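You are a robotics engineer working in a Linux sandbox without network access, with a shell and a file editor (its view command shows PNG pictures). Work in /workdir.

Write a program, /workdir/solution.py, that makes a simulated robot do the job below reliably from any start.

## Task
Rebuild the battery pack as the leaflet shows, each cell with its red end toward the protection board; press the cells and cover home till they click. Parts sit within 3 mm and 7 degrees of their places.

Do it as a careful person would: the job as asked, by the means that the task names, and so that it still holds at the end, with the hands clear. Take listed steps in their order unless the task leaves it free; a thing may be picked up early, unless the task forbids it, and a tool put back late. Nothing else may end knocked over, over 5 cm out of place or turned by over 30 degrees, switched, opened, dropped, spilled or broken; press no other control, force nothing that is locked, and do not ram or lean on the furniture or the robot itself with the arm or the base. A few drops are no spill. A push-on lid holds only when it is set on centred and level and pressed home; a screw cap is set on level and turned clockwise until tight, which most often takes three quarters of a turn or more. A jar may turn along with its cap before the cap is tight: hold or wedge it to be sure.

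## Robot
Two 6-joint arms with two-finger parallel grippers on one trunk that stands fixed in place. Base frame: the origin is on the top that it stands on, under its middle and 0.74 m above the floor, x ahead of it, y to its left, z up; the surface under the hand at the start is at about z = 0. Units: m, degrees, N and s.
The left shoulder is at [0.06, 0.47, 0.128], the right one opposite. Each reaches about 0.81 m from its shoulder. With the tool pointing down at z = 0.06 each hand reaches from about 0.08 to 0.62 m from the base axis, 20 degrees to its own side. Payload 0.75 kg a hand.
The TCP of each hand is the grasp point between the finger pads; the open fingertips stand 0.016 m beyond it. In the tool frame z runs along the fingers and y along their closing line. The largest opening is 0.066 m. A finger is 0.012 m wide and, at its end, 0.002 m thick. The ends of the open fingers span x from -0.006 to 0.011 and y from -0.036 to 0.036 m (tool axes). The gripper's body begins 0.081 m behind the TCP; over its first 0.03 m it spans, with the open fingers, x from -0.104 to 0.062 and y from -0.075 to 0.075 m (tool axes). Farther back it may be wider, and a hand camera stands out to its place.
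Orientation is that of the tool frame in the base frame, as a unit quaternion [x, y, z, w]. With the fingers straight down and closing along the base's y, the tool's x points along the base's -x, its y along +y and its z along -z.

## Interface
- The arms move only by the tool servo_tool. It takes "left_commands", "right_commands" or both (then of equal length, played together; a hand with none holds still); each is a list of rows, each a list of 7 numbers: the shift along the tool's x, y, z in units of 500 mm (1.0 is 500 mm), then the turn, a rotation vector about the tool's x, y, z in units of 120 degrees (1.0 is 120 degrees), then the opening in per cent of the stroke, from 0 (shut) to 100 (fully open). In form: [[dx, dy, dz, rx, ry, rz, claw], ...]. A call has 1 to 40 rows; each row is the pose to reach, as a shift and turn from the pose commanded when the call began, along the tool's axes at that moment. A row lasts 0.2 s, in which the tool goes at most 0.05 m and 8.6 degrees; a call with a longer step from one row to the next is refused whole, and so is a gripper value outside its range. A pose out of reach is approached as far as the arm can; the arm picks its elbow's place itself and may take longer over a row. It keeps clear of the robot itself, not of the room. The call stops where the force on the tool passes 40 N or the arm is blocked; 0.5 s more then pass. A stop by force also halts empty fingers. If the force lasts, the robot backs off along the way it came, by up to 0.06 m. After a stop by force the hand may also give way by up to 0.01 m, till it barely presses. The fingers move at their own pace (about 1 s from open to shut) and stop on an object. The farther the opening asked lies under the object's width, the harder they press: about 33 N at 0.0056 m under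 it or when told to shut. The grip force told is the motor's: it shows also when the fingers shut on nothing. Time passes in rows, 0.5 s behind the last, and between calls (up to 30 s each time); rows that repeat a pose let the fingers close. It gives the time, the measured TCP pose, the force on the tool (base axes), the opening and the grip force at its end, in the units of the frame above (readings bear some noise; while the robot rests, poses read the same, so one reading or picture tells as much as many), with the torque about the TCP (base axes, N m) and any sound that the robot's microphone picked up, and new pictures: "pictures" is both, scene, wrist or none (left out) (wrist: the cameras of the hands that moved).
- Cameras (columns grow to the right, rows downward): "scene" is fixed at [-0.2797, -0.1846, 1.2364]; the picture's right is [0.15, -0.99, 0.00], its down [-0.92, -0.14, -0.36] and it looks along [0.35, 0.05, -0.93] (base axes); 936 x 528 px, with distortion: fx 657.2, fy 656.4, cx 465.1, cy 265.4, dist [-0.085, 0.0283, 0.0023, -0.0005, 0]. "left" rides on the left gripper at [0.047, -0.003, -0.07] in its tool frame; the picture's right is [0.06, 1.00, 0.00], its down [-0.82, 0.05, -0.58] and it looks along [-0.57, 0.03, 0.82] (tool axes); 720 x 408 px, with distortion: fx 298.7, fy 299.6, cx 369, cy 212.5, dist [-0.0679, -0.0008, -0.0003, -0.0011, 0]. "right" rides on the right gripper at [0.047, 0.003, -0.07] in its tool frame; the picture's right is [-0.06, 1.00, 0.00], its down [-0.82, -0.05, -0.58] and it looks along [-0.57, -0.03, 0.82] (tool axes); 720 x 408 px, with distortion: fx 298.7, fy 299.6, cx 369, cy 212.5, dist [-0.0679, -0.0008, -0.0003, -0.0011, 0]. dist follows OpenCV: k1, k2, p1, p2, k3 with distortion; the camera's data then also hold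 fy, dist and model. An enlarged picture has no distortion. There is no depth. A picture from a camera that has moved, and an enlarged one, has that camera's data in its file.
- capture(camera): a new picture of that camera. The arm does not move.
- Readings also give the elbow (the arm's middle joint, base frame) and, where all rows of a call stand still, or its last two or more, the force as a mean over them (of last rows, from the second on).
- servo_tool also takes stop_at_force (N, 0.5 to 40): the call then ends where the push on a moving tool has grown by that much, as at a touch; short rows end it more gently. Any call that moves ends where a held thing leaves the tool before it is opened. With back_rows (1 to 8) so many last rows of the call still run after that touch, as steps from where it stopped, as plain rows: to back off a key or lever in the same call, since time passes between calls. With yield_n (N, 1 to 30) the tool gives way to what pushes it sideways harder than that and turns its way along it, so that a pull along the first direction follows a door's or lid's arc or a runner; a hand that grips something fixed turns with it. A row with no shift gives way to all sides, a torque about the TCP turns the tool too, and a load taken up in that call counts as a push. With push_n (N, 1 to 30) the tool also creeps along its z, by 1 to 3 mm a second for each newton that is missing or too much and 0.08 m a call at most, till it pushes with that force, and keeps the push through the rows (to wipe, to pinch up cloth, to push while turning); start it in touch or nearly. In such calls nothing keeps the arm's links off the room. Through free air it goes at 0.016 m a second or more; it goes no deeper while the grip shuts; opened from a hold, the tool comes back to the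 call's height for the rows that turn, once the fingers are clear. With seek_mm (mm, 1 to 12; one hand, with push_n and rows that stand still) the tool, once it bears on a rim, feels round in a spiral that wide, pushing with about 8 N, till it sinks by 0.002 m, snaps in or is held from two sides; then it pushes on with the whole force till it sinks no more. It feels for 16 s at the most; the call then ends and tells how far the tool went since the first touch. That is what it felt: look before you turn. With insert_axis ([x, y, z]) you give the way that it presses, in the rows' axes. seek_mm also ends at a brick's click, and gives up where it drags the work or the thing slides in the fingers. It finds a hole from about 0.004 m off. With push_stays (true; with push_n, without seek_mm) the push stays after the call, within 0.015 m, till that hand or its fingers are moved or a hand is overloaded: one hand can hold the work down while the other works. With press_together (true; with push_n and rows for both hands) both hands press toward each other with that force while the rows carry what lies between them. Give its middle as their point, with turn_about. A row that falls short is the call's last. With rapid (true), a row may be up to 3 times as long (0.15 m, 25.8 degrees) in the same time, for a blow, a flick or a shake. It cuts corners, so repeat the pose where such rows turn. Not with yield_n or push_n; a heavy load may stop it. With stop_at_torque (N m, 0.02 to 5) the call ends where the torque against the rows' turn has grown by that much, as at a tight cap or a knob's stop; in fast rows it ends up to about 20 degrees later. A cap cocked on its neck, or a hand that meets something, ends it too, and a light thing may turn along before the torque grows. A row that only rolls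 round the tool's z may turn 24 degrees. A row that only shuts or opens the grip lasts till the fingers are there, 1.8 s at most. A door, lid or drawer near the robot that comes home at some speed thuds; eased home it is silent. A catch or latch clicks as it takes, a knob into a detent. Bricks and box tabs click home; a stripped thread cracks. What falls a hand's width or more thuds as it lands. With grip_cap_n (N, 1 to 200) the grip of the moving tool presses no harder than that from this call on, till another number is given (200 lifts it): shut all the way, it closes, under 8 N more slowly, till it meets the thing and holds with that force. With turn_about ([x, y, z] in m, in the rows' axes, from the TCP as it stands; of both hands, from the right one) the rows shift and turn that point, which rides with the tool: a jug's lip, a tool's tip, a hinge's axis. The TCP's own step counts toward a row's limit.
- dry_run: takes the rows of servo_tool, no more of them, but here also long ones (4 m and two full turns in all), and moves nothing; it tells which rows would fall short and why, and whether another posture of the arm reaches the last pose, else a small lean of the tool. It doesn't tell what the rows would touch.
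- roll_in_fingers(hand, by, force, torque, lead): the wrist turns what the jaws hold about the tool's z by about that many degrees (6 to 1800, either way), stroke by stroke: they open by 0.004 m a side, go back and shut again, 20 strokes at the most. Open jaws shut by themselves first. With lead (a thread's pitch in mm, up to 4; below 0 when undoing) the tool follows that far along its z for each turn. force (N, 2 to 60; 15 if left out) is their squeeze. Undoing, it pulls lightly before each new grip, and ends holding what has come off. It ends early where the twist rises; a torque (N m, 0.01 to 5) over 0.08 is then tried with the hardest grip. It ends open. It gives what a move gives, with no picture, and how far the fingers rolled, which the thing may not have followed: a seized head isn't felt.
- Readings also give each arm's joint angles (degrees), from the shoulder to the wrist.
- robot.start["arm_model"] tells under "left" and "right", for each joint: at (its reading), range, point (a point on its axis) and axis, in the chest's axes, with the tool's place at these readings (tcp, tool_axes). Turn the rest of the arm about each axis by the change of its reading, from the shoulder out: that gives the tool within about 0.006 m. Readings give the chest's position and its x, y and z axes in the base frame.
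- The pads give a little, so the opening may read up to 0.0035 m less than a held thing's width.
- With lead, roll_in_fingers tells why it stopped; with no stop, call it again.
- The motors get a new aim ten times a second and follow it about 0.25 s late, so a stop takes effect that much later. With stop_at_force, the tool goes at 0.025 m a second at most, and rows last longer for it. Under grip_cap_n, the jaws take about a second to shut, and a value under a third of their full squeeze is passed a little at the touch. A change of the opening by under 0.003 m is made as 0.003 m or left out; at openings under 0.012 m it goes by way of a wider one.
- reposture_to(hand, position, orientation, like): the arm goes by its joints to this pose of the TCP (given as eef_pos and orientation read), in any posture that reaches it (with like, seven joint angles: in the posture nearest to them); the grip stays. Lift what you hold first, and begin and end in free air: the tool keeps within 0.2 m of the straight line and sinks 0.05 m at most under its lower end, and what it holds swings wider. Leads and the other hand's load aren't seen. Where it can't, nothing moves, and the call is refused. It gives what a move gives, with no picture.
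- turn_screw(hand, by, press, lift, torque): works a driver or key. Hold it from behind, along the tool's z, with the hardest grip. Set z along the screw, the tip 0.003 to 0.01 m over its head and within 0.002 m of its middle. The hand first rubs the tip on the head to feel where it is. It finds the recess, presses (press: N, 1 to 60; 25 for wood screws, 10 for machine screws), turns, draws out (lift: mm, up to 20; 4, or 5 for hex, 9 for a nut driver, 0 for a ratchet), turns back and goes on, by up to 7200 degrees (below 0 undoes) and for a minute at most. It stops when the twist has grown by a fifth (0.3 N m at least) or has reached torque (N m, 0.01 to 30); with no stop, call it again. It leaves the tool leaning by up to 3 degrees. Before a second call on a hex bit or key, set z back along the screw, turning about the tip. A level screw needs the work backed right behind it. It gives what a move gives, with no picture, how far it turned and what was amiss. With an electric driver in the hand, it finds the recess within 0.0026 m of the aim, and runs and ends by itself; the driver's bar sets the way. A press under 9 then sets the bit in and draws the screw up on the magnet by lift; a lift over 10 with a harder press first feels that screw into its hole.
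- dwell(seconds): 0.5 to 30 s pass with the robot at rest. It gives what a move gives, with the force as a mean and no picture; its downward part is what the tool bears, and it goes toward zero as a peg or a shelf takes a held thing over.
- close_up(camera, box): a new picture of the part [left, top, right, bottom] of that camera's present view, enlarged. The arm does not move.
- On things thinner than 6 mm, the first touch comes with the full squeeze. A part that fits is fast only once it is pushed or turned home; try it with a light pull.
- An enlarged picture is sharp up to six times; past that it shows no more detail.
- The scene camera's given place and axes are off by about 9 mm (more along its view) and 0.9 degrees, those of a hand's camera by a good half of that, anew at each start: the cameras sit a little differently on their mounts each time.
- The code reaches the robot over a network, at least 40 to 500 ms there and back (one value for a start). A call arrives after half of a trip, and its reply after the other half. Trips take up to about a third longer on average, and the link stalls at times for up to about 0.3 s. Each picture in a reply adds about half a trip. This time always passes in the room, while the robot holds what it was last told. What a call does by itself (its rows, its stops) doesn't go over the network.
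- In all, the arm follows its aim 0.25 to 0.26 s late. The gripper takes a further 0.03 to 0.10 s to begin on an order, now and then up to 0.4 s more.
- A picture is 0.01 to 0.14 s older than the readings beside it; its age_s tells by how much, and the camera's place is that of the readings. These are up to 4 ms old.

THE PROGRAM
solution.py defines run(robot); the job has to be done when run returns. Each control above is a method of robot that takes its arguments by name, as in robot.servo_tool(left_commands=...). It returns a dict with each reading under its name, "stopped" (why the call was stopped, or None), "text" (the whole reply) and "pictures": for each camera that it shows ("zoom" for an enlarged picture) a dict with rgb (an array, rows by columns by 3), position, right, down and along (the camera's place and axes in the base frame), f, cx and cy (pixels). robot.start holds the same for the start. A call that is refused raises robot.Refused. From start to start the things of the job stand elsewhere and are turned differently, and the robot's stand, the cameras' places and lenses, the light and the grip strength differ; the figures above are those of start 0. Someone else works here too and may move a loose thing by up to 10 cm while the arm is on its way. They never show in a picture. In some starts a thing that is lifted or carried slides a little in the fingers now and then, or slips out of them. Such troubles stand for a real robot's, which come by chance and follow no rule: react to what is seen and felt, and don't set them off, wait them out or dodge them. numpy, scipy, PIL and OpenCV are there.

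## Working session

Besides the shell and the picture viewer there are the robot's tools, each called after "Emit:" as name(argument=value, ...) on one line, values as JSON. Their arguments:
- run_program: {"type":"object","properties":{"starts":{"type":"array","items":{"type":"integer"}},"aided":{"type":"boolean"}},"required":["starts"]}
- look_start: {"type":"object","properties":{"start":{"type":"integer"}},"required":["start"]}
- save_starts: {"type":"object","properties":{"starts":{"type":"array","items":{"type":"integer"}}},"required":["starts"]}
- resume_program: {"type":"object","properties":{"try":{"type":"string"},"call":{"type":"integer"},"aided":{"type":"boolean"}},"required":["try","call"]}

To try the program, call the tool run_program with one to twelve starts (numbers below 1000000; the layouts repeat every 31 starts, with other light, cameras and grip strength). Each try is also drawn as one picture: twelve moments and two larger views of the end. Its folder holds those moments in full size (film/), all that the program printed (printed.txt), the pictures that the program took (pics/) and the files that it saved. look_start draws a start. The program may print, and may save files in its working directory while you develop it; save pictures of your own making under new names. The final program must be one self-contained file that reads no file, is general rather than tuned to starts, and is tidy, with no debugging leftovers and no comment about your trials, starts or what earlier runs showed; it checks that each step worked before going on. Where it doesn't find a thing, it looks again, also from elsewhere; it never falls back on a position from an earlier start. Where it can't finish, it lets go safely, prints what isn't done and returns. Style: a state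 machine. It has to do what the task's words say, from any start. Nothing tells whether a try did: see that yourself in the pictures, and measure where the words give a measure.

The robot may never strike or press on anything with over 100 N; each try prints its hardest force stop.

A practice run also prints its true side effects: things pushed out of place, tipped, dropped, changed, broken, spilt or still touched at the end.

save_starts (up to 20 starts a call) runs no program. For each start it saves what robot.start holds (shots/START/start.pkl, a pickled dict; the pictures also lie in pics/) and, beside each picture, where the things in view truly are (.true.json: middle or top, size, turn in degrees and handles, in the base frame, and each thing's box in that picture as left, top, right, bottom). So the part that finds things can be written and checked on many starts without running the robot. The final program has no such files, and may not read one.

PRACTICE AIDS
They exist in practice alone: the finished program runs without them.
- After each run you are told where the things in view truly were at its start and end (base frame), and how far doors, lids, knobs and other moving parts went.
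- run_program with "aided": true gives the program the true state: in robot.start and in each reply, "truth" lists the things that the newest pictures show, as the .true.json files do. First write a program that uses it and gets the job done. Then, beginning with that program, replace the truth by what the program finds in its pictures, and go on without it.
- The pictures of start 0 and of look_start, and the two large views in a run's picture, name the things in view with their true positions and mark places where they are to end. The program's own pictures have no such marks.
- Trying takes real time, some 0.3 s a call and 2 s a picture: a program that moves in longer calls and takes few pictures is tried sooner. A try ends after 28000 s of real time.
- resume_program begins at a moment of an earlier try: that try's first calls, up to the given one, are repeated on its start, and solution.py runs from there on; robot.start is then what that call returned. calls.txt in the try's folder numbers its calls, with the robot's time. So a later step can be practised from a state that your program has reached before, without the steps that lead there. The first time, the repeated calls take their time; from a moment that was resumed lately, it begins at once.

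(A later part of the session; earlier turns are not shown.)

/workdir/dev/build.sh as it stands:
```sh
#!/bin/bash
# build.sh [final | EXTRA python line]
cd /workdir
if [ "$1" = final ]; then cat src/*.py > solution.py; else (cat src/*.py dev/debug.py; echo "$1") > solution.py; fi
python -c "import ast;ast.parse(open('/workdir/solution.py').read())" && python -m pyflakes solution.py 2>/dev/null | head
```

```bash
cd /workdir && dev/build.sh final && grep -n "_p(\|pickle\|open(" solution.py; wc -l solution.py; sed -n 1,60p solution.py; cat src/70_job.py
```

```text
1815 solution.py
"""Rebuilds the battery pack as its leaflet shows: protection board, far row of cells, near row of cells, cover.

Things are found by fitting the outlines of their shapes to pictures: from afar with the scene camera, from close by
with the hands' cameras. Since the arms' readings are off by degrees, each hand first calibrates itself on the shell.

The job is a state machine, the class Job at the end. Its usual course is

    begin - survey - calibrate - search - choose - ... - choose - finish - report

and from choose, for each part,

    protection board:   approach - grasp - carry - lay - check
    cell:               approach - grasp - carry - lay - press
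    cover:              inspect, then take_aim - approach - grasp - carry - lay - press

A step that didn't work leads to scout, reconsider, look_around, back_off, check or recover, and from there back to
survey or choose.
"""

from itertools import chain, product

import cv2
import numpy as np
from scipy import ndimage
from scipy.optimize import least_squares, linear_sum_assignment
from scipy.spatial.transform import Rotation

# ---------------------------------------------------------------- poses (millimetres, 4 x 4)

EX, EY, EZ = np.eye(3)
DEGREES = np.array([1] * 3 + [np.pi / 180] * 3)  # turns a shift and a turn in degrees into a step


def unit(v):
    return np.asarray(v, float) / (np.linalg.norm(v) + 1e-12)


def rot(vector):
    """Rotation matrix of a rotation vector in radians."""
    return cv2.Rodrigues(np.asarray(vector, float).reshape(3, 1))[0]


def turn(axis, degrees):
    return rot(unit(axis) * np.radians(degrees))


def rotvec(matrix):
    return Rotation.from_matrix(matrix).as_rotvec()


def pose(place=(0, 0, 0), axes=None):
    T = np.eye(4)
    T[:3, 3] = place
    if axes is not None:
        T[:3, :3] = axes
    return T


def inv(T):
    return pose(-T[:3, :3].T @ T[:3, 3], T[:3, :3].T)


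# ---------------------------------------------------------------- the job, as a state machine

SHELL_AREA = ((100, 450), (-220, 220))  # in the base frame
# What else stands on the table: the shape that is looked for, the shape that is kept clear of, and where to look.
FIXTURES = {"leaflet": (LEAFLET_FACE, LEAFLET, ((-120, 150), (110, 230))),
            "tray": (TRAY[:1], TRAY, ((-470, -340), (10, 200)))}
# Views of the shell for calibrating: fingertips' x and height, yaw, pitch and lean, mirrored for the left arm.
CALIBRATION_VIEWS = ((70, 95, 0, 0, 0), (70, 60, 0, 0, -15), (20, 55, 0, -18, 0), (95, 60, 0, 12, 8),
                     (30, 60, 180, 0, 0), (60, 80, 180, 10, 12), (50, 70, 45, 0, 0))
PUSHES = (9, 15, 21, 28, 35, 42)  # newtons, asked one after the other till the click
MOST_TRIES, MOST_MISSES, MOST_SEARCHES, MOST_FAULTS = 12, 3, 3, 4


class Job:
    """Each state is a method that returns the next state, or None at the end."""

    def __init__(self, robot):
        self.robot = robot
        self.arms = [Arm(robot, side) for side in ("right", "left")]
        self.bench = Bench(self.arms)
        self.told_scene = View.of(robot.start["pictures"]["scene"]).told
        self.calibration = None
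        self.scene = None  # the scene camera's pose, if that camera shows the shell
        self.uncalibrated = list(self.arms)
        self.ghosts = []  # parts that the scene camera showed, but that a hand's camera didn't find
        self.plan = self.way = None
        self.seat = None  # the seat that is being pressed or checked
        self.doubtful = []  # seats that wait to be checked
        self.inspected = False
        self.hold = None  # the tool's pose in the frame of the part that it holds
        self.shell, self.witness = np.eye(4), None  # the shell's pose as it was last seen, and by which arm
        self.searches = self.faults = 0
        self.trouble = None

    def run(self):
        state = self.begin
        while state is not None:
            try:
                state = state()
            except self.robot.Refused:
                state = self.fault("the robot refused its orders")
            except (ValueError, cv2.error):
                state = self.fault("a pose could not be worked out")

    # ------------------------------------------------------------ moving about

    def parking(self, arm):
        """Where a hand waits: to its own side, and farther ahead where the scene camera has to look past its elbow."""
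        ahead = 410 if -arm.sign * self.told_scene[1, 3] > 450 else 270
        return arm.base @ pose((ahead, -arm.sign * 480, 250), DOWN)

    def route(self, arm, T):
        load = np.zeros((0, 3))
        if self.hold is not None and arm is self.plan.arm:
            load = move(inv(self.hold), self.plan.part.kind.points)
        return self.bench.route(arm, arm.solve(T), load)

    def park(self, *arms):
        """Takes hands out of the way; tells whether all of them are."""
        for arm in arms:
            if not arm.parked:
                arm.opening = STROKE if arm.width > STROKE - 2 else arm.opening
                path = self.route(arm, self.parking(arm))
                arm.parked = path is not None and arm.sweep(path)
        return all(arm.parked for arm in arms)

    def travel(self, arm, T, then=()):
        """Takes a hand to a pose, if the robot will let it go there and on through further poses."""
        if not self.park(*[other for other in self.arms if other is not arm]):
            return False
        path = self.route(arm, T)
        if path is None or not arm.reaches(np.vstack([path, *[arm.solve(further) for further in then]])):
            self.bench.barred.append((arm, T))
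            return False
        arm.parked = False
        return arm.sweep(path)

    def holding(self):
        """Whether the fingers stand as wide as the part that they should hold."""
        return self.hold is not None and -4.5 < self.plan.arm.width - self.plan.width < 1.5

    def let_go(self):
        """Opens the fingers a little and takes them up and away."""
        arm, self.hold = self.plan.arm, None
        arm.grip(min(max(self.plan.width, arm.width) + SLACK, STROKE))
        arm.glide(raised(arm.tool(), 30))

    def look_at(self, point, distance, frame=None):
        """Brings a hand's camera over a point; gives the arm and its picture."""
        arm, T = self.bench.vantage(np.array(point, float), distance)
        if arm is not None:
            arm.opening = STROKE
        return (arm, arm.look(frame)) if arm is not None and self.travel(arm, T) else (None, None)

    # ------------------------------------------------------------ finding out where things are

    def begin(self):
        """Takes both hands out of the view and finds the shell, which all other places are measured from."""
        for arm in self.arms:
            arm.parked = arm.glide(self.parking(arm), pace=25)
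        for margin in (150, 400):
            frame = move(inv(self.told_scene), area_corners(np.add(SHELL_AREA, (-margin, margin))))
            shell = find_shell(close_up(self.robot, "scene", frame), self.told_scene, SHELL, SHELL_AREA, -90)
            if shell is not None:
                self.scene = inv(shell) @ self.told_scene
                self.calibration = Calibration(self.arms, inv(flattened(shell)))
                return self.survey
        return self.scout

    def scout(self):
        """The scene camera doesn't show the shell: the hands look for it, and will do all the looking from then on."""
        for y, arm in product((200, 80), self.arms):
            arm.glide(pose((200, -arm.sign * y, 250), DOWN), pace=25)
            view = arm.look()
            arm.parked = arm.glide(self.parking(arm), pace=25)
            shell = find_shell(view, view.told, SHELL, SHELL_AREA, -90)
            if shell is not None:
                self.calibration = Calibration(self.arms, inv(flattened(shell)))
                return self.calibrate
        return self.give_up("the shell was not found")

    def note(self, view, camera, area, blinds=(), depth=1.0, ghosts=()):
        """Adds the missing parts that a picture shows to those known."""
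        for kind in filter(self.missing, SEARCH):
            for part in find_parts(view, camera, kind, area, blinds, depth, fallen=self.plan is not None):
                taken = [solid for other in self.bench.loose + self.bench.placed()
                         if other.kind is kind or kind is PCBS for solid in other.bulk()]
                taken += self.bench.fixtures.get("leaflet", [])
                column = part.T[:3, 3] + np.outer(np.arange(-10, 11, 5), EZ)
                known = any(solid.depth(column).min() < 0 for solid in taken)
                known = known or self.bench.in_place(kind, part.T, camera)
                false = any(ghost.kind is kind and gap(ghost.T, part.T)[0] < 5 for ghost in ghosts)
                if self.missing(kind) and not known and not false and self.bench.beside_tray(part):
                    self.bench.loose.append(part)

    def note_fixtures(self, view, camera, blinds=()):
        for name, (face, solids, area) in FIXTURES.items():
            T = None if name in self.bench.fixtures else find_fixture(view, camera, face, area, blinds)
            if T is not None:
                self.bench.fixtures[name] = [solid.at(T) for solid in solids]

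    def keep_centred(self, shell, tolerance):
        """If the shell has been shifted, measures all places from it anew. Gives its pose after that."""
        if shell is None or np.abs(move(shell, JIG[0].corners) - JIG[0].corners)[:, :2].max() < tolerance:
            return shell
        back = inv(flattened(shell))
        self.scene = None if self.scene is None else back @ self.scene
        self.calibration.rebase(back)
        for part in self.bench.loose:
            part.T = part.T if part.astray() else back @ part.T
        for name, solids in self.bench.fixtures.items():
            self.bench.fixtures[name] = [solid.at(back) for solid in solids]
        return back @ shell

    def missing(self, kind):
        """How many parts of a kind are still to be found."""
        return self.bench.wanted(kind) - sum(part.kind is kind for part in self.bench.loose)

    def survey(self):
        """Finds the leaflet, the tray and the loose parts with the scene camera."""
        self.bench.loose = []
        if self.scene is None:
            return self.calibrate if self.uncalibrated else self.search
        self.park(*self.arms)
        if len(self.bench.fixtures) < len(FIXTURES):
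            frame = np.vstack([move(pose((*np.mean(area, 1), 0)), surround(np.eye(4), solids, 60))
                               for _, solids, area in FIXTURES.values()])
            self.note_fixtures(close_up(self.robot, "scene", move(inv(self.scene), frame)), self.scene)
        view = close_up(self.robot, "scene", move(inv(self.scene), area_corners(TABLE)))
        self.keep_centred(find_shell(view, self.scene, self.bench.pack(), ((-130, 130), (-130, 130)), 0), 8)
        self.note(view, self.scene, TABLE, ghosts=self.ghosts)
        return self.calibrate if self.uncalibrated else self.search

    def calibrate(self):
        """Lets one hand look at the shell from several sides, to learn where its fingers and camera truly are."""
        arm, views = self.uncalibrated[0], []
        arm.opening = STROKE
        for x, z, yaw, pitch, lean in CALIBRATION_VIEWS:
            shifts, facing = np.arange(-30, 121, 15), yaw + 90 - 90 * arm.sign
            poses = np.array([hand((arm.sign * (x + shift), 0, z), facing, pitch, arm.sign * (lean + more))
                              for more in (0, -10, 10) for shift in shifts])
            costs = np.concatenate([(shifts / 30) ** 2 + extra for extra in (0, 3, 3)])
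            _, T = self.bench.cheapest(poses, costs, STROKE, [arm])
            if self.calibration.sure(arm) or T is None or not self.travel(arm, T):
                continue
            views.append(arm.look())
            self.calibration.add_tip(arm, fit_fingertips(views, arm))
            fit = fit_shell(views[-1], arm, SHELL, 12 if self.calibration.count(arm) else 54)
            if fit.good(0.6, 150):
                self.calibration.add(arm, fit)
        if self.calibration.count(arm) < 3 or arm not in self.calibration.tips:
            return self.give_up(f"the {arm.side} hand could not make out the shell")
        self.uncalibrated.pop(0)
        return self.calibrate if self.uncalibrated else self.search

    def search(self):
        """Looks with the hands' cameras for what the scene camera didn't show; for parts first round the mast."""
        for name, (_, _, area) in FIXTURES.items():
            arm, view = (None, None) if name in self.bench.fixtures else self.look_at((*np.mean(area, 1), 0), 350)
            if view is not None:
                self.note_fixtures(view, arm.camera(), arm.blinds())
        mast = self.arms[0].base[:2, 3]
        stations = product(*[np.arange(low + 70, high, 140) for low, high in TABLE])
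        for x, y in sorted(stations, key=lambda station: np.linalg.norm(station - mast - (0, 100))):
            if not any(self.missing(kind) for kind in SEARCH):
                return self.choose
            arm, view = self.look_at((x, y, 10), 260)
            if view is not None:
                self.note(view, arm.camera(), ((x - 180, x + 180), (y - 180, y + 180)), arm.blinds(), 4.0)
        self.ghosts, self.searches = [], self.searches + 1
        return self.choose

    # ------------------------------------------------------------ bringing one part to its seat

    def choose(self):
        """Picks the next part, its seat, the arm and the grip."""
        if self.doubtful:
            self.seat = self.doubtful.pop(0)
            self.seat.presses = 0
            return self.check
        if all(seat.filled for seat in self.bench.seats):
            return self.finish
        plans = self.bench.plans()
        if not plans:
            return self.survey if self.searches < MOST_SEARCHES else self.give_up("a part was not found")
        self.plan = plans[0]
        if not np.isfinite(self.plan.cost):
            return self.retry(self.plan.seat, self.reconsider, "could not be reached")
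        if self.plan.part.kind is COVERS and not self.plan.part.astray():
            return self.retry(self.plan.seat, self.take_aim if self.inspected else self.inspect)
        return self.retry(self.plan.seat, self.approach)

    def retry(self, seat, state, trouble="took too many tries"):
        """Goes on to a state, unless the seat has had all its tries."""
        seat.tries += 1
        return state if seat.tries <= MOST_TRIES else self.give_up(f"the {seat.name} {trouble}")

    def reconsider(self):
        """No grip seems to work: measures the part closely, and gives the grips that failed another chance.
        If neither can be done, the part may have been mistaken and is looked for elsewhere."""
        part, hope, self.bench.barred = self.plan.part, bool(self.bench.barred), []
        arm, view = self.look_at(part.T[:3, 3], 150, surround(part.T, part.kind.solids, 25))
        if view is not None:
            hope = self.measure(view, arm, part)
        if not hope:
            self.ghosts.append(part)
        return self.choose if hope else self.survey

    def measure(self, view, arm, part):
        """Corrects a loose part's pose from a hand's picture; tells whether the picture shows it."""
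        others = [solid.at(inv(arm.camera())) for solid in self.bench.obstacles(part)]
        T = refine_part(view, arm.camera(), part, arm.blinds() + others)
        found = T is not None and not self.bench.in_place(part.kind, T, arm.camera())
        if found:
            part.T = Part(part.kind, T).T
            self.bench.beside_tray(part)
        return found

    def inspect(self):
        """Looks over all that the cover will hide; what doesn't clearly sit right is checked on its own."""
        arm = view = None
        for seat in self.bench.seats[:-1]:
            if view is None or not seat.holds(self.seated(view, arm, seat)):
                arm, view = self.look_at(seat.poses[0][:3, 3], 150)
                if view is not None and not (self.sight_shell(view, arm) and seat.holds(self.seated(view, arm, seat))):
                    self.doubtful.append(seat)
        self.inspected = True
        return self.choose

    def take_aim(self):
        """Sights the shell with the empty hand, from where the cover will hide it."""
        plan, arm = self.plan, self.plan.arm
        arm.opening = STROKE
        there = self.travel(arm, plan.seat.ways[0, 0] @ inv(plan.part.T) @ plan.grasp)
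        return self.approach if there and self.sight_shell(arm.look(), arm) else self.survey

    def examine(self, seat):
        """Looks closely at a seat; gives the pose of a part that lies in it or nearly so, or None."""
        part = Part(seat.kind, raised(seat.poses[0], 4))
        self.bench.loose.append(part)
        arm, view = self.look_at(part.T[:3, 3], 150, surround(part.T, seat.kind.solids, 25))
        self.bench.loose.remove(part)
        if view is None:
            return None
        self.sight_shell(view, arm, [solid.at(inv(arm.camera()) @ part.T) for solid in seat.kind.solids])
        T = self.seated(view, arm, seat)
        return T if seat.holds(T) else refine_part(view, inv(self.shell) @ arm.camera(), part, arm.blinds())

    def sight_shell(self, view, arm, load=()):
        """Notes where a hand's picture shows the shell; tells whether it does."""
        T = best_fit(fit_shell(view, arm, self.bench.pack(), search, load) for search in (0, 9, 30))
        self.shell, self.witness = np.eye(4) if T is None else self.keep_centred(arm.camera() @ T, 4), arm
        return T is not None

    def seated(self, view, arm, seat):
        """The pose of a part that a hand's picture shows in a seat, or None."""
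        return find_seated(view, inv(self.shell) @ arm.camera(), seat, arm.blinds())

    def approach(self):
        """Hovers over the part and measures it with the hand's camera."""
        arm, part = self.plan.arm, self.plan.part
        for _ in range(3):
            plan, hover = self.plan, self.plan.grasp @ pose((0, 0, -HOVER))
            arm.opening = min(plan.opening + 21, STROKE)
            if not self.travel(arm, hover, (plan.grasp, lifted(plan.grasp))):
                self.bench.barred.append((arm, plan.grasp))
                return self.choose
            if not self.measure(arm.look(surround(part.T, part.kind.solids, 14)), arm, part):
                self.bench.barred.append((arm, plan.grasp))
                return self.look_around
            self.plan = self.bench.replan(plan)
            distance, angle = gap(self.plan.grasp, plan.grasp)
            if not np.isfinite(self.plan.cost) or self.plan.arm is not arm:
                break
            if distance < 18 and angle < 20:
                return self.grasp
        return self.choose

    def look_around(self):
        """The part isn't where it was: looks for it nearby, else over the whole table."""
        arm, lost = self.plan.arm, self.plan.part
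        self.bench.loose.remove(lost)
        arm.opening = STROKE
        arm.glide(raised(arm.tool(), 40))
        area = lost.T[:2, 3:] + (-150, 150)
        self.note(arm.look(), arm.camera(), area, arm.blinds(), 6.0)
        if not self.missing(lost.kind):
            return self.choose
        self.ghosts.append(lost)
        return self.survey

    def grasp(self):
        """Closes the fingers on the part and lifts it."""
        plan, arm = self.plan, self.plan.arm
        near = raised(plan.grasp @ pose((0, 0, -12)), 8)
        arm.opening = plan.opening
        arm.glide(near)
        arm.settle(near, 1.0, 1.5)
        arm.glide(plan.grasp, pace=5)
        if gap(arm.tool(), plan.grasp)[0] < 7:
            arm.settle(plan.grasp, 1.5, 1.0, 2, 2)
            arm.grip(0)
            tip = move(arm.tool(), TIP)
            held = inv(arm.tool()) @ pose(tip, turn(EZ, plan.twist)) @ pose(-tip) @ plan.part.T
            held[1, 3] = 0
            self.take(held)
        if not self.holding():
            self.bench.barred.append((arm, plan.grasp))
            self.let_go()
            return self.choose
        self.bench.loose.remove(plan.part)
        arm.glide(raised(arm.tool(), LIFT), lifted(arm.tool()))
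        return self.carry

    def take(self, held):
        """Notes the held part's pose in the tool's frame."""
        self.hold = inv(unrolled(held, -EZ) if self.plan.part.kind.round else held)

    def best_way(self):
        """The way into the seat that suits the present hold, or None."""
        plan = self.plan
        costs = self.bench.layings(plan.seat, self.hold[None], np.array([plan.width]))[plan.arm][:, 0]
        costs += [gap(plan.arm.tool(), way[0] @ self.hold)[1] / 90 for way in plan.seat.ways]
        return plan.seat.ways[costs.argmin()] if np.isfinite(costs.min()) and self.bench.ready(plan.seat) else None

    def carry(self):
        """Brings the part over its seat, and measures both the part in the fingers and the shell."""
        arm, kind = self.plan.arm, self.plan.part.kind
        for _ in range(3):
            self.way = self.best_way()
            if not self.holding() or self.way is None or not self.travel(arm, self.way[0] @ self.hold):
                break
            view = arm.look(surround(arm.tool() @ inv(self.hold), kind.solids, 22))
            held = refine_held(view, arm, kind, inv(self.hold))
            if held is None:
                break
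            self.take(held)
            load = [solid.at(inv(arm.mount) @ held) for solid in kind.solids]
            if not (kind is COVERS or self.sight_shell(view, arm, load) or self.sight_shell(arm.look(), arm, load)):
                break
            self.way = self.best_way()
            if self.way is not None and gap(arm.tool(), self.way[0] @ self.hold)[1] < 20:
                return self.lay
        return self.recover

    def lay(self):
        """Lowers the part into its seat and lets go."""
        seat, arm = self.plan.seat, self.plan.arm
        goals = self.shell @ self.way @ self.hold
        arm.clicked, self.plan.retreat = False, arm.aim
        for goal in goals[1:seat.free]:
            arm.glide(goal, pace=4)
            arm.settle(goal, 0.7, 1.3, 0.6 if seat.kind is COVERS else 1.2, 4)
            if arm.bearing:
                return self.back_off
        arm.glide(*goals[seat.free:], pace=3)
        if not arm.clicked:  # a click counts for more than the height, since the part may have slid in the fingers
            if not self.holding():
                return self.recover
            if (inv(self.shell) @ arm.tool() @ inv(self.hold) - seat.poses[0])[2, 3] > seat.proud:
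                return self.back_off
        self.let_go()
        self.seat, self.inspected = seat, seat.kind is COVERS
        seat.clicked, seat.presses = arm.clicked, 0
        return self.check if seat.top is None else self.press

    def press(self):
        """Pushes on the part with the fingertips, ever harder till it clicks: on its middle, then toward its ends."""
        seat, worker = self.seat, self.witness
        opening, reach = (9, 15) if seat.kind.round else (20, 70)
        spot = seat.poses[0][:2, 3] + ((0, -reach, reach)[seat.presses], 0)
        seat.presses += 1
        angles = np.array(list(product((0, 180), (0, -8, 8, -16, 16), (0, -4, 4, -8, 8, -12, 12))))
        poses = np.array([hand((*spot, seat.top + 14), *each) for each in angles])
        costs = (angles[:, 1] / 8) ** 2 + (angles[:, 2] / 4) ** 2 + (poses[:, :3, 0] @ worker.tool()[:3, 0] < 0)
        arm, T = self.bench.cheapest(poses, costs, opening, self.arms)
        if arm is None:
            return self.check
        arm.opening, arm.clicked = opening, seat.clicked
        T = self.shell @ T if arm is worker else T
        if not self.travel(arm, T):
            return self.check
        arm.settle(T, 1.0, 2.0)
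        arm.glide(raised(T, -9.5), pace=3)
        sunk = arm.push(PUSHES, move(T, TIP)[2] - 12)
        arm.glide(raised(arm.tool(), 20))
        seat.clicked = arm.clicked
        seat.filled = seat.clicked and sunk
        return self.choose if seat.filled else self.check

    def check(self):
        """Looks whether the part sits in its seat. If it nearly does it is pressed again, else it counts as loose."""
        seat = self.seat
        T = self.examine(seat)
        self.bench.forget(seat.kind, T)
        seat.filled = seat.holds(T) and (seat.top is None or seat.clicked)
        if seat.filled:
            return self.choose
        if seat.top is not None and seat.presses < 3 and seat.holds(T, 4, 9, 9):
            return self.press
        if T is None:
            return self.survey
        self.bench.loose.append(Part(seat.kind, T))
        return self.choose

    # ------------------------------------------------------------ when something has gone amiss

    def back_off(self):
        """The part has met something on its way in: lifts it to try again or, at last, puts it down to look."""
        plan = self.plan
        plan.arm.retrace(plan.retreat)
        plan.misses += 1
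        if plan.misses < MOST_MISSES:
            return self.retry(plan.seat, self.carry)
        return self.recover

    def put_down(self):
        """Sets a part that is still in the fingers down on a free spot."""
        arm = self.plan.arm
        for _ in range(3):
            spot = self.bench.resting_place(self.plan, self.hold) if self.holding() else None
            if spot is not None and self.travel(arm, raised(spot, 30) @ self.hold):
                arm.glide(raised(spot, 9) @ self.hold)
                break
        if self.holding():
            points = move(arm.tool() @ inv(self.hold), self.plan.part.kind.points)
            arm.glide(raised(arm.tool(), floor(points.mean(0)) - points[:, 2].min()), pace=4)
        self.let_go()

    def fault(self, trouble):
        """A state was broken off: starts afresh a few times, then ends the job."""
        self.faults += 1
        if self.faults <= MOST_FAULTS and self.calibration is not None:
            return self.recover
        self.trouble = trouble
        return self.finish if self.faults <= 2 * MOST_FAULTS else self.report

    def recover(self):
        """Empties the hand, to look at everything anew; also into the seat, if something may lie there."""
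        if self.hold is not None:
            self.put_down()
            if self.plan.misses >= MOST_MISSES or floor(move(self.plan.arm.tool(), TIP)) > BOARD_TOP:
                self.doubtful.append(self.plan.seat)
        return self.survey

    def give_up(self, trouble):
        self.trouble = trouble
        return self.finish

    def finish(self):
        """Lets go of everything and takes the hands away."""
        if self.hold is not None:
            self.put_down()
        if self.calibration is not None:
            self.park(*self.arms)
        return self.report

    def report(self):
        """Says what isn't done."""
        left = [seat.name for seat in self.bench.seats if not seat.filled]
        print(f"Stopped because {self.trouble}. Not done: {', '.join(left)}." if left else "The pack is assembled.")


def run(robot):
    Job(robot).run()
```

Emit:
run_program(starts=[640169,640170,640171,640172,640173,640174,640176,640154,640175,640179,640157,640163], aided=false)

```text
start 640169: the program ran to its end; ended at 583 s after 339 calls; force stops 0; side effects: none; picture: runs/054_start640169/film.png
truly, at the start (base frame, m): green protection board middle [0.113, -0.137, 0.013], turned 173.0 degrees; green cell middle [0.151, 0.25, 0.015], turned -90.0 degrees; green cell middle [0.073, 0.161, 0.009], turned -67.0 degrees; green cell middle [0.128, 0.051, 0.014], turned -148.0 degrees; green cell middle [0.129, -0.025, 0.014], turned 113.0 degrees; green cell middle [0.233, 0.28, 0.015], turned 90.0 degrees; green cell middle [0.308, 0.28, 0.015], turned -90.0 degrees; battery cover middle [0.321, 0.08, 0.014], turned -90.0 degrees; battery shell middle [0.233, 0.1, 0.019], turned -90.0 degrees; battery leaflet middle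 [0.479, 0.081, 0.133], turned -87.0 degrees; beige kit board middle [0.233, 0.1, 0.006], turned -90.0 degrees; grey tray middle [0.338, 0.475, 0.02], turned -90.0 degrees; yellow cloth middle [0.346, 0.497, 0.023], its own corners [[0.367, 0.385, 0.005], [0.377, 0.499, 0.005], [0.267, 0.572, 0.005], [0.401, 0.464, 0.005]], 21% lying open
truly, at the end (base frame, m): green protection board middle [0.233, -0.003, 0.028], turned 90.0 degrees; green cell middle [0.248, 0.044, 0.026], turned -90.0 degrees; green cell middle [0.218, 0.182, 0.026], turned -90.0 degrees; green cell middle [0.248, 0.182, 0.026], turned -90.0 degrees; green cell middle [0.248, 0.113, 0.026], turned -90.0 degrees; battery cover middle [0.233, 0.1, 0.029], turned -90.0 degrees; yellow cloth middle [0.346, 0.497, 0.023], its own corners [[0.367, 0.385, 0.005], [0.377, 0.499, 0.005], [0.267, 0.572, 0.005], [0.401, 0.464, 0.005]], 21% lying open; grey tray middle [0.338, 0.475, 0.02], turned -90.0 degrees; battery leaflet middle [0.479, 0.081, 0.133], turned -87.0 degrees
The pack is assembled.

start 640170: the program ran to its end; ended at 636 s after 340 calls; force stops 0; side effects: none; picture: runs/054_start640170/film.png
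truly, at the start (base frame, m): green protection board middle [0.253, -0.246, 0.01], turned -105.0 degrees; green cell middle [0.151, 0.15, 0.015], turned -90.0 degrees; green cell middle [0.122, 0.057, 0.014], turned -42.0 degrees; green cell middle [0.126, -0.057, 0.014], turned 169.0 degrees; green cell middle [0.151, -0.15, 0.015], turned 90.0 degrees; green cell middle [0.233, 0.18, 0.015], turned 90.0 degrees; green cell middle [0.333, 0.185, 0.014], turned -168.0 degrees; battery cover middle [0.321, -0.02, 0.014], turned -90.0 degrees; battery shell middle [0.233, 0.0, 0.019], turned -90.0 degrees; beige kit board middle [0.233, 0.0, 0.006], turned -90.0 degrees; battery leaflet middle [0.476, -0.074, 0.133], turned -89.0 degrees; grey tray middle [0.338, 0.375, 0.02], turned -90.0 degrees; yellow cloth middle [0.346, 0.397, 0.023], its own corners [[0.367, 0.285, 0.005], [0.377, 0.399, 0.005], [0.267, 0.472, 0.005], [0.401, 0.364, 0.005]], 21% lying open
truly, at the end (base frame, m): green protection board middle [0.233, -0.103, 0.028], turned -90.0 degrees; green cell middle [0.218, 0.013, 0.026], turned -91.0 degrees; green cell middle [0.248, 0.013, 0.026], turned -89.0 degrees; battery cover middle [0.233, 0.0, 0.029], turned -90.0 degrees; yellow cloth middle [0.346, 0.397, 0.023], its own corners [[0.367, 0.285, 0.005], [0.377, 0.399, 0.005], [0.267, 0.472, 0.005], [0.401, 0.364, 0.005]], 21% lying open; grey tray middle [0.338, 0.375, 0.02], turned -90.0 degrees
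The pack is assembled.

start 640171: the program ran to its end; ended at 520 s after 324 calls; force stops 0; side effects: none; picture: runs/054_start640171/film.png
truly, at the start (base frame, m): green protection board middle [0.203, -0.2, 0.01], turned 95.0 degrees; green cell middle [0.201, 0.2, 0.015], turned -90.0 degrees; green cell middle [0.118, 0.05, 0.009], turned 144.0 degrees; green cell middle [0.201, 0.0, 0.015], turned -90.0 degrees; green cell middle [0.201, -0.1, 0.015], turned 90.0 degrees; green cell middle [0.226, 0.22, 0.014], turned -64.0 degrees; green cell middle [0.355, 0.223, 0.014], turned -2.0 degrees; battery cover middle [0.371, 0.03, 0.014], turned -90.0 degrees; battery leaflet middle [0.525, 0.034, 0.133], turned -93.0 degrees; battery shell middle [0.283, 0.05, 0.019], turned -90.0 degrees; beige kit board middle [0.283, 0.05, 0.006], turned -90.0 degrees; grey tray middle [0.388, 0.425, 0.02], turned -90.0 degrees; yellow cloth middle [0.396, 0.446, 0.023], its own corners [[0.417, 0.335, 0.005], [0.427, 0.449, 0.005], [0.317, 0.522, 0.005], [0.451, 0.414, 0.005]], 21% lying open
truly, at the end (base frame, m): green protection board middle [0.283, -0.054, 0.028], turned 90.0 degrees; green cell middle [0.298, 0.063, 0.026], turned -90.0 degrees; battery cover middle [0.283, 0.05, 0.029], turned -90.0 degrees; yellow cloth middle [0.396, 0.446, 0.023], its own corners [[0.417, 0.335, 0.005], [0.427, 0.449, 0.005], [0.317, 0.522, 0.005], [0.451, 0.414, 0.005]], 21% lying open; grey tray middle [0.388, 0.425, 0.02], turned -90.0 degrees
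The pack is assembled.

start 640172: the program ran to its end; ended at 659 s after 377 calls; force stops 0; side effects: none; picture: runs/054_start640172/film.png
truly, at the start (base frame, m): green protection board middle [0.151, -0.269, 0.015], turned 57.0 degrees; green cell middle [0.132, 0.091, 0.014], turned -167.0 degrees; green cell middle [0.12, 0.014, 0.014], turned -18.0 degrees; green cell middle [0.117, -0.091, 0.014], turned -121.0 degrees; green cell middle [0.151, -0.2, 0.015], turned 90.0 degrees; green cell middle [0.233, 0.13, 0.015], turned 90.0 degrees; green cell middle [0.308, 0.13, 0.015], turned -90.0 degrees; battery cover middle [0.336, -0.182, 0.013], turned 89.0 degrees; battery shell middle [0.233, -0.05, 0.019], turned -90.0 degrees; beige kit board middle [0.233, -0.05, 0.006], turned -90.0 degrees; battery leaflet middle [0.478, -0.05, 0.133], turned -90.0 degrees; grey tray middle [0.338, 0.325, 0.02], turned -90.0 degrees; yellow cloth middle [0.346, 0.346, 0.023], its own corners [[0.367, 0.235, 0.005], [0.377, 0.349, 0.005], [0.267, 0.422, 0.005], [0.401, 0.314, 0.005]], 21% lying open
truly, at the end (base frame, m): green protection board middle [0.233, -0.154, 0.028], turned 90.0 degrees; green cell middle [0.248, -0.037, 0.026], turned -90.0 degrees; green cell middle [0.248, 0.032, 0.026], turned -90.0 degrees; battery cover middle [0.233, -0.05, 0.029], turned -90.0 degrees; yellow cloth middle [0.346, 0.346, 0.023], its own corners [[0.367, 0.235, 0.005], [0.377, 0.349, 0.005], [0.267, 0.422, 0.005], [0.401, 0.314, 0.005]], 21% lying open; grey tray middle [0.338, 0.325, 0.02], turned -90.0 degrees
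The pack is assembled.

start 640173: the program ran to its end; ended at 595 s after 333 calls; force stops 0; side effects: none; picture: runs/054_start640173/film.png
truly, at the start (base frame, m): green protection board middle [0.235, -0.238, 0.01], turned 68.0 degrees; green cell middle [0.149, 0.09, 0.012], turned 117.0 degrees; green cell middle [0.191, -0.008, 0.014], turned 1.0 degrees; green cell middle [0.201, -0.05, 0.015], turned -90.0 degrees; green cell middle [0.087, -0.044, 0.009], turned 41.0 degrees; green cell middle [0.283, 0.18, 0.015], turned 90.0 degrees; green cell middle [0.381, 0.176, 0.014], turned -167.0 degrees; battery cover middle [0.371, -0.02, 0.014], turned -90.0 degrees; battery shell middle [0.283, 0.0, 0.019], turned -90.0 degrees; beige kit board middle [0.283, 0.0, 0.006], turned -90.0 degrees; battery leaflet middle [0.528, 0.0, 0.133], turned -90.0 degrees; grey tray middle [0.388, 0.375, 0.02], turned -90.0 degrees; yellow cloth middle [0.396, 0.397, 0.023], its own corners [[0.417, 0.285, 0.005], [0.427, 0.399, 0.005], [0.317, 0.472, 0.005], [0.451, 0.364, 0.005]], 21% lying open
truly, at the end (base frame, m): green protection board middle [0.283, -0.103, 0.028], turned 90.0 degrees; green cell middle [0.268, -0.056, 0.026], turned -90.0 degrees; green cell middle [0.298, 0.082, 0.026], turned -89.0 degrees; green cell middle [0.298, 0.013, 0.026], turned -90.0 degrees; battery cover middle [0.283, 0.0, 0.029], turned -90.0 degrees; yellow cloth middle [0.396, 0.397, 0.023], its own corners [[0.417, 0.285, 0.005], [0.427, 0.399, 0.005], [0.317, 0.472, 0.005], [0.451, 0.364, 0.005]], 21% lying open; grey tray middle [0.388, 0.375, 0.02], turned -90.0 degrees
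The pack is assembled.

start 640174: the program ran to its end; ended at 545 s after 318 calls; force stops 0; side effects: none; picture: runs/054_start640174/film.png
truly, at the start (base frame, m): green protection board middle [0.346, -0.164, 0.015], turned -62.0 degrees; green cell middle [0.251, 0.2, 0.015], turned -90.0 degrees; green cell middle [0.231, 0.097, 0.014], turned -17.0 degrees; green cell middle [0.123, 0.02, 0.009], turned -90.0 degrees; green cell middle [0.316, -0.227, 0.009], turned -145.0 degrees; green cell middle [0.333, 0.23, 0.015], turned 90.0 degrees; green cell middle [0.408, 0.23, 0.015], turned -90.0 degrees; battery cover middle [0.421, 0.03, 0.014], turned -90.0 degrees; battery shell middle [0.333, 0.05, 0.019], turned -90.0 degrees; beige kit board middle [0.333, 0.05, 0.006], turned -90.0 degrees; battery leaflet middle [0.576, 0.055, 0.133], turned -88.0 degrees; grey tray middle [0.438, 0.425, 0.02], turned -90.0 degrees; yellow cloth middle [0.446, 0.446, 0.023], its own corners [[0.467, 0.335, 0.005], [0.477, 0.449, 0.005], [0.367, 0.522, 0.005], [0.501, 0.414, 0.005]], 21% lying open
truly, at the end (base frame, m): green protection board middle [0.334, -0.054, 0.028], turned -90.0 degrees; green cell middle [0.348, 0.132, 0.026], turned -90.0 degrees; green cell middle [0.348, 0.063, 0.026], turned -90.0 degrees; green cell middle [0.348, -0.006, 0.026], turned -90.0 degrees; green cell middle [0.318, 0.132, 0.026], turned -90.0 degrees; green cell middle [0.318, 0.063, 0.026], turned -90.0 degrees; battery cover middle [0.333, 0.05, 0.029], turned -90.0 degrees; yellow cloth middle [0.446, 0.446, 0.023], its own corners [[0.467, 0.335, 0.005], [0.477, 0.449, 0.005], [0.367, 0.522, 0.005], [0.501, 0.414, 0.005]], 21%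 lying open; grey tray middle [0.438, 0.425, 0.02], turned -90.0 degrees
The pack is assembled.

start 640176: the program ran to its end; ended at 660 s after 376 calls; force stops 0; side effects: none; picture: runs/054_start640176/film.png
truly, at the start (base frame, m): green protection board middle [0.202, -0.189, 0.01], turned 102.0 degrees; green cell middle [0.183, 0.138, 0.014], turned -5.0 degrees; green cell middle [0.19, 0.092, 0.014], turned -156.0 degrees; green cell middle [0.201, 0.0, 0.015], turned -90.0 degrees; green cell middle [0.204, -0.132, 0.016], turned -48.0 degrees; green cell middle [0.262, 0.237, 0.014], turned -21.0 degrees; green cell middle [0.358, 0.23, 0.015], turned -90.0 degrees; battery cover middle [0.371, 0.03, 0.014], turned -90.0 degrees; battery leaflet middle [0.525, 0.057, 0.133], turned -92.0 degrees; battery shell middle [0.283, 0.05, 0.019], turned -90.0 degrees; beige kit board middle [0.283, 0.05, 0.006], turned -90.0 degrees; grey tray middle [0.388, 0.425, 0.02], turned -90.0 degrees; yellow cloth middle [0.396, 0.447, 0.023], its own corners [[0.417, 0.335, 0.005], [0.427, 0.449, 0.005], [0.317, 0.522, 0.005], [0.451, 0.414, 0.005]], 21% lying open
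truly, at the end (base frame, m): green protection board middle [0.284, -0.053, 0.028], turned 90.0 degrees; green cell middle [0.298, -0.006, 0.026], turned -90.0 degrees; green cell middle [0.268, 0.063, 0.026], turned -89.0 degrees; battery cover middle [0.283, 0.05, 0.029], turned -90.0 degrees; yellow cloth middle [0.396, 0.447, 0.023], its own corners [[0.417, 0.335, 0.005], [0.427, 0.449, 0.005], [0.317, 0.522, 0.005], [0.451, 0.414, 0.005]], 21% lying open; grey tray middle [0.388, 0.425, 0.02], turned -90.0 degrees
The pack is assembled.

start 640154: the program ran to its end; ended at 578 s after 332 calls; force stops 0; side effects: none; picture: runs/054_start640154/film.png
truly, at the start (base frame, m): green protection board middle [0.197, -0.203, 0.013], turned 85.0 degrees; green cell middle [0.251, 0.15, 0.015], turned -90.0 degrees; green cell middle [0.184, -0.012, 0.012], turned 158.0 degrees; green cell middle [0.25, -0.014, 0.015], turned -86.0 degrees; green cell middle [0.251, -0.15, 0.015], turned 90.0 degrees; green cell middle [0.333, 0.18, 0.015], turned 90.0 degrees; green cell middle [0.391, 0.231, 0.009], turned 0.0 degrees; battery cover middle [0.421, -0.02, 0.014], turned -90.0 degrees; battery shell middle [0.333, 0.0, 0.019], turned -90.0 degrees; beige kit board middle [0.333, 0.0, 0.006], turned -90.0 degrees; battery leaflet middle [0.575, -0.014, 0.133], turned -92.0 degrees; grey tray middle [0.438, 0.375, 0.02], turned -90.0 degrees; yellow cloth middle [0.446, 0.396, 0.023], its own corners [[0.467, 0.285, 0.005], [0.477, 0.399, 0.005], [0.367, 0.472, 0.005], [0.501, 0.364, 0.005]], 21% lying open
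truly, at the end (base frame, m): green protection board middle [0.333, -0.104, 0.028], turned 90.0 degrees; green cell middle [0.348, 0.013, 0.026], turned -90.0 degrees; green cell middle [0.318, 0.013, 0.026], turned -90.0 degrees; green cell middle [0.348, -0.056, 0.026], turned -90.0 degrees; green cell middle [0.318, -0.056, 0.026], turned -90.0 degrees; green cell middle [0.348, 0.082, 0.026], turned -90.0 degrees; green cell middle [0.318, 0.082, 0.026], turned -90.0 degrees; battery cover middle [0.333, 0.0, 0.029], turned -90.0 degrees; yellow cloth middle [0.447, 0.404, 0.023], its own corners [[0.467, 0.293, 0.005], [0.478, 0.407, 0.005], [0.369, 0.481, 0.005], [0.502, 0.371, 0.005]], 21% lying open; grey tray middle [0.439, 0.383, 0.02], turned -91.0 degrees
The pack is assembled.

start 640175: the program ran to its end; ended at 524 s after 345 calls; force stops 0; side effects: none; picture: runs/054_start640175/film.png
truly, at the start (base frame, m): green protection board middle [0.161, -0.269, 0.015], turned 109.0 degrees; green cell middle [0.065, 0.091, 0.009], turned 121.0 degrees; green cell middle [0.154, 0.0, 0.014], turned 141.0 degrees; green cell middle [0.151, -0.1, 0.015], turned -90.0 degrees; green cell middle [0.018, -0.139, 0.009], turned -124.0 degrees; green cell middle [0.233, 0.13, 0.015], turned 90.0 degrees; green cell middle [0.308, 0.13, 0.015], turned -90.0 degrees; battery cover middle [0.321, -0.07, 0.014], turned -90.0 degrees; battery shell middle [0.233, -0.05, 0.019], turned -90.0 degrees; beige kit board middle [0.233, -0.05, 0.006], turned -90.0 degrees; battery leaflet middle [0.48, -0.084, 0.133], turned -89.0 degrees; grey tray middle [0.338, 0.325, 0.02], turned -90.0 degrees; yellow cloth middle [0.346, 0.346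, 0.023], its own corners [[0.367, 0.235, 0.005], [0.377, 0.349, 0.005], [0.267, 0.422, 0.005], [0.401, 0.314, 0.005]], 21% lying open
truly, at the end (base frame, m): green protection board middle [0.233, -0.153, 0.028], turned 90.0 degrees; green cell middle [0.248, -0.106, 0.026], turned -90.0 degrees; green cell middle [0.248, -0.037, 0.026], turned -90.0 degrees; green cell middle [0.248, 0.032, 0.026], turned -90.0 degrees; battery cover middle [0.233, -0.05, 0.029], turned -90.0 degrees; yellow cloth middle [0.346, 0.346, 0.023], its own corners [[0.367, 0.235, 0.005], [0.377, 0.349, 0.005], [0.267, 0.422, 0.005], [0.401, 0.314, 0.005]], 21% lying open; grey tray middle [0.338, 0.325, 0.02], turned -90.0 degrees
The pack is assembled.

start 640179: the program ran to its end; ended at 735 s after 365 calls; force stops 0; side effects: none; picture: runs/054_start640179/film.png
truly, at the start (base frame, m): green protection board middle [0.049, -0.082, 0.013], turned -81.0 degrees; green cell middle [0.101, 0.25, 0.015], turned -90.0 degrees; green cell middle [0.101, 0.15, 0.015], turned 90.0 degrees; green cell middle [-0.004, 0.095, 0.009], turned 117.0 degrees; green cell middle [0.101, -0.05, 0.015], turned 90.0 degrees; green cell middle [0.183, 0.28, 0.015], turned 90.0 degrees; green cell middle [0.292, 0.289, 0.014], turned -91.0 degrees; battery cover middle [0.271, 0.08, 0.014], turned -90.0 degrees; battery leaflet middle [0.432, 0.063, 0.133], turned -88.0 degrees; battery shell middle [0.183, 0.1, 0.019], turned -90.0 degrees; beige kit board middle [0.183, 0.1, 0.006], turned -90.0 degrees; yellow cloth middle [0.296, 0.497, 0.023], its own corners [[0.317, 0.385, 0.005], [0.327, 0.499, 0.005], [0.217, 0.572, 0.005], [0.351, 0.464, 0.005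]], 21% lying open; grey tray middle [0.288, 0.475, 0.02], turned -90.0 degrees
truly, at the end (base frame, m): green protection board middle [0.184, -0.005, 0.028], turned -90.0 degrees; green cell middle [0.198, 0.182, 0.026], turned -90.0 degrees; green cell middle [0.198, 0.113, 0.026], turned -90.0 degrees; battery cover middle [0.183, 0.1, 0.029], turned -90.0 degrees; yellow cloth middle [0.296, 0.497, 0.023], its own corners [[0.317, 0.385, 0.005], [0.327, 0.499, 0.005], [0.217, 0.572, 0.005], [0.351, 0.464, 0.005]], 21% lying open; grey tray middle [0.288, 0.475, 0.02], turned -90.0 degrees
The pack is assembled.

start 640157: the program ran to its end; ended at 593 s after 354 calls; force stops 0; side effects: none; picture: runs/054_start640157/film.png
truly, at the start (base frame, m): green protection board middle [0.285, -0.326, 0.01], turned 91.0 degrees; green cell middle [0.201, 0.1, 0.015], turned -90.0 degrees; green cell middle [0.153, 0.017, 0.009], turned -89.0 degrees; green cell middle [0.18, -0.109, 0.014], turned 85.0 degrees; green cell middle [0.226, -0.202, 0.014], turned 156.0 degrees; green cell middle [0.265, 0.144, 0.014], turned 113.0 degrees; green cell middle [0.415, 0.155, 0.009], turned 103.0 degrees; battery cover middle [0.383, -0.049, 0.014], turned -93.0 degrees; battery shell middle [0.283, -0.05, 0.019], turned -90.0 degrees; battery leaflet middle [0.528, -0.05, 0.133], turned -90.0 degrees; beige kit board middle [0.283, -0.05, 0.006], turned -90.0 degrees; grey tray middle [0.388, 0.325, 0.02], turned -90.0 degrees; yellow cloth middle [0.396, 0.347, 0.023], its own corners [[0.417, 0.235, 0.005], [0.427, 0.349, 0.005], [0.317, 0.422, 0.005], [0.451, 0.314, 0.005]], 21% lying open
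truly, at the end (base frame, m): green protection board middle [0.284, -0.154, 0.028], turned 90.0 degrees; green cell middle [0.268, 0.032, 0.026], turned -90.0 degrees; green cell middle [0.268, -0.037, 0.026], turned -90.0 degrees; battery cover middle [0.283, -0.05, 0.029], turned -90.0 degrees; yellow cloth middle [0.396, 0.347, 0.023], its own corners [[0.417, 0.235, 0.005], [0.427, 0.349, 0.005], [0.317, 0.422, 0.005], [0.451, 0.314, 0.005]], 21% lying open; grey tray middle [0.388, 0.325, 0.02], turned -90.0 degrees
The pack is assembled.

start 640163: the program ran to its end; ended at 685 s after 371 calls; force stops 0; side effects: none; picture: runs/054_start640163/film.png
truly, at the start (base frame, m): green protection board middle [0.2, -0.231, 0.013], turned 146.0 degrees; green cell middle [0.201, 0.131, 0.015], turned 83.0 degrees; green cell middle [0.201, 0.05, 0.015], turned 90.0 degrees; green cell middle [0.116, 0.033, 0.009], turned -101.0 degrees; green cell middle [0.148, -0.168, 0.013], turned -176.0 degrees; green cell middle [0.279, 0.232, 0.009], turned 174.0 degrees; green cell middle [0.358, 0.18, 0.015], turned -90.0 degrees; battery cover middle [0.371, -0.02, 0.014], turned -90.0 degrees; battery shell middle [0.283, 0.0, 0.019], turned -90.0 degrees; beige kit board middle [0.283, 0.0, 0.006], turned -90.0 degrees; battery leaflet middle [0.529, -0.049, 0.133], turned -93.0 degrees; grey tray middle [0.388, 0.375, 0.02], turned -90.0 degrees; yellow cloth middle [0.396, 0.397, 0.023], its own corners [[0.417, 0.285, 0.005], [0.427, 0.399, 0.005], [0.317, 0.472, 0.005], [0.451, 0.364, 0.005]], 21% lying open
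truly, at the end (base frame, m): green protection board middle [0.284, -0.103, 0.028], turned 90.0 degrees; green cell middle [0.298, 0.082, 0.026], turned -90.0 degrees; green cell middle [0.268, -0.056, 0.026], turned -90.0 degrees; green cell middle [0.268, 0.082, 0.026], turned -90.0 degrees; green cell middle [0.298, 0.013, 0.026], turned -91.0 degrees; battery cover middle [0.283, 0.0, 0.029], turned -90.0 degrees; yellow cloth middle [0.396, 0.397, 0.023], its own corners [[0.417, 0.285, 0.005], [0.427, 0.4, 0.005], [0.317, 0.472, 0.005], [0.451, 0.364, 0.005]], 21% lying open; grey tray middle [0.388, 0.375, 0.02], turned -90.0 degrees
The pack is assembled.
```

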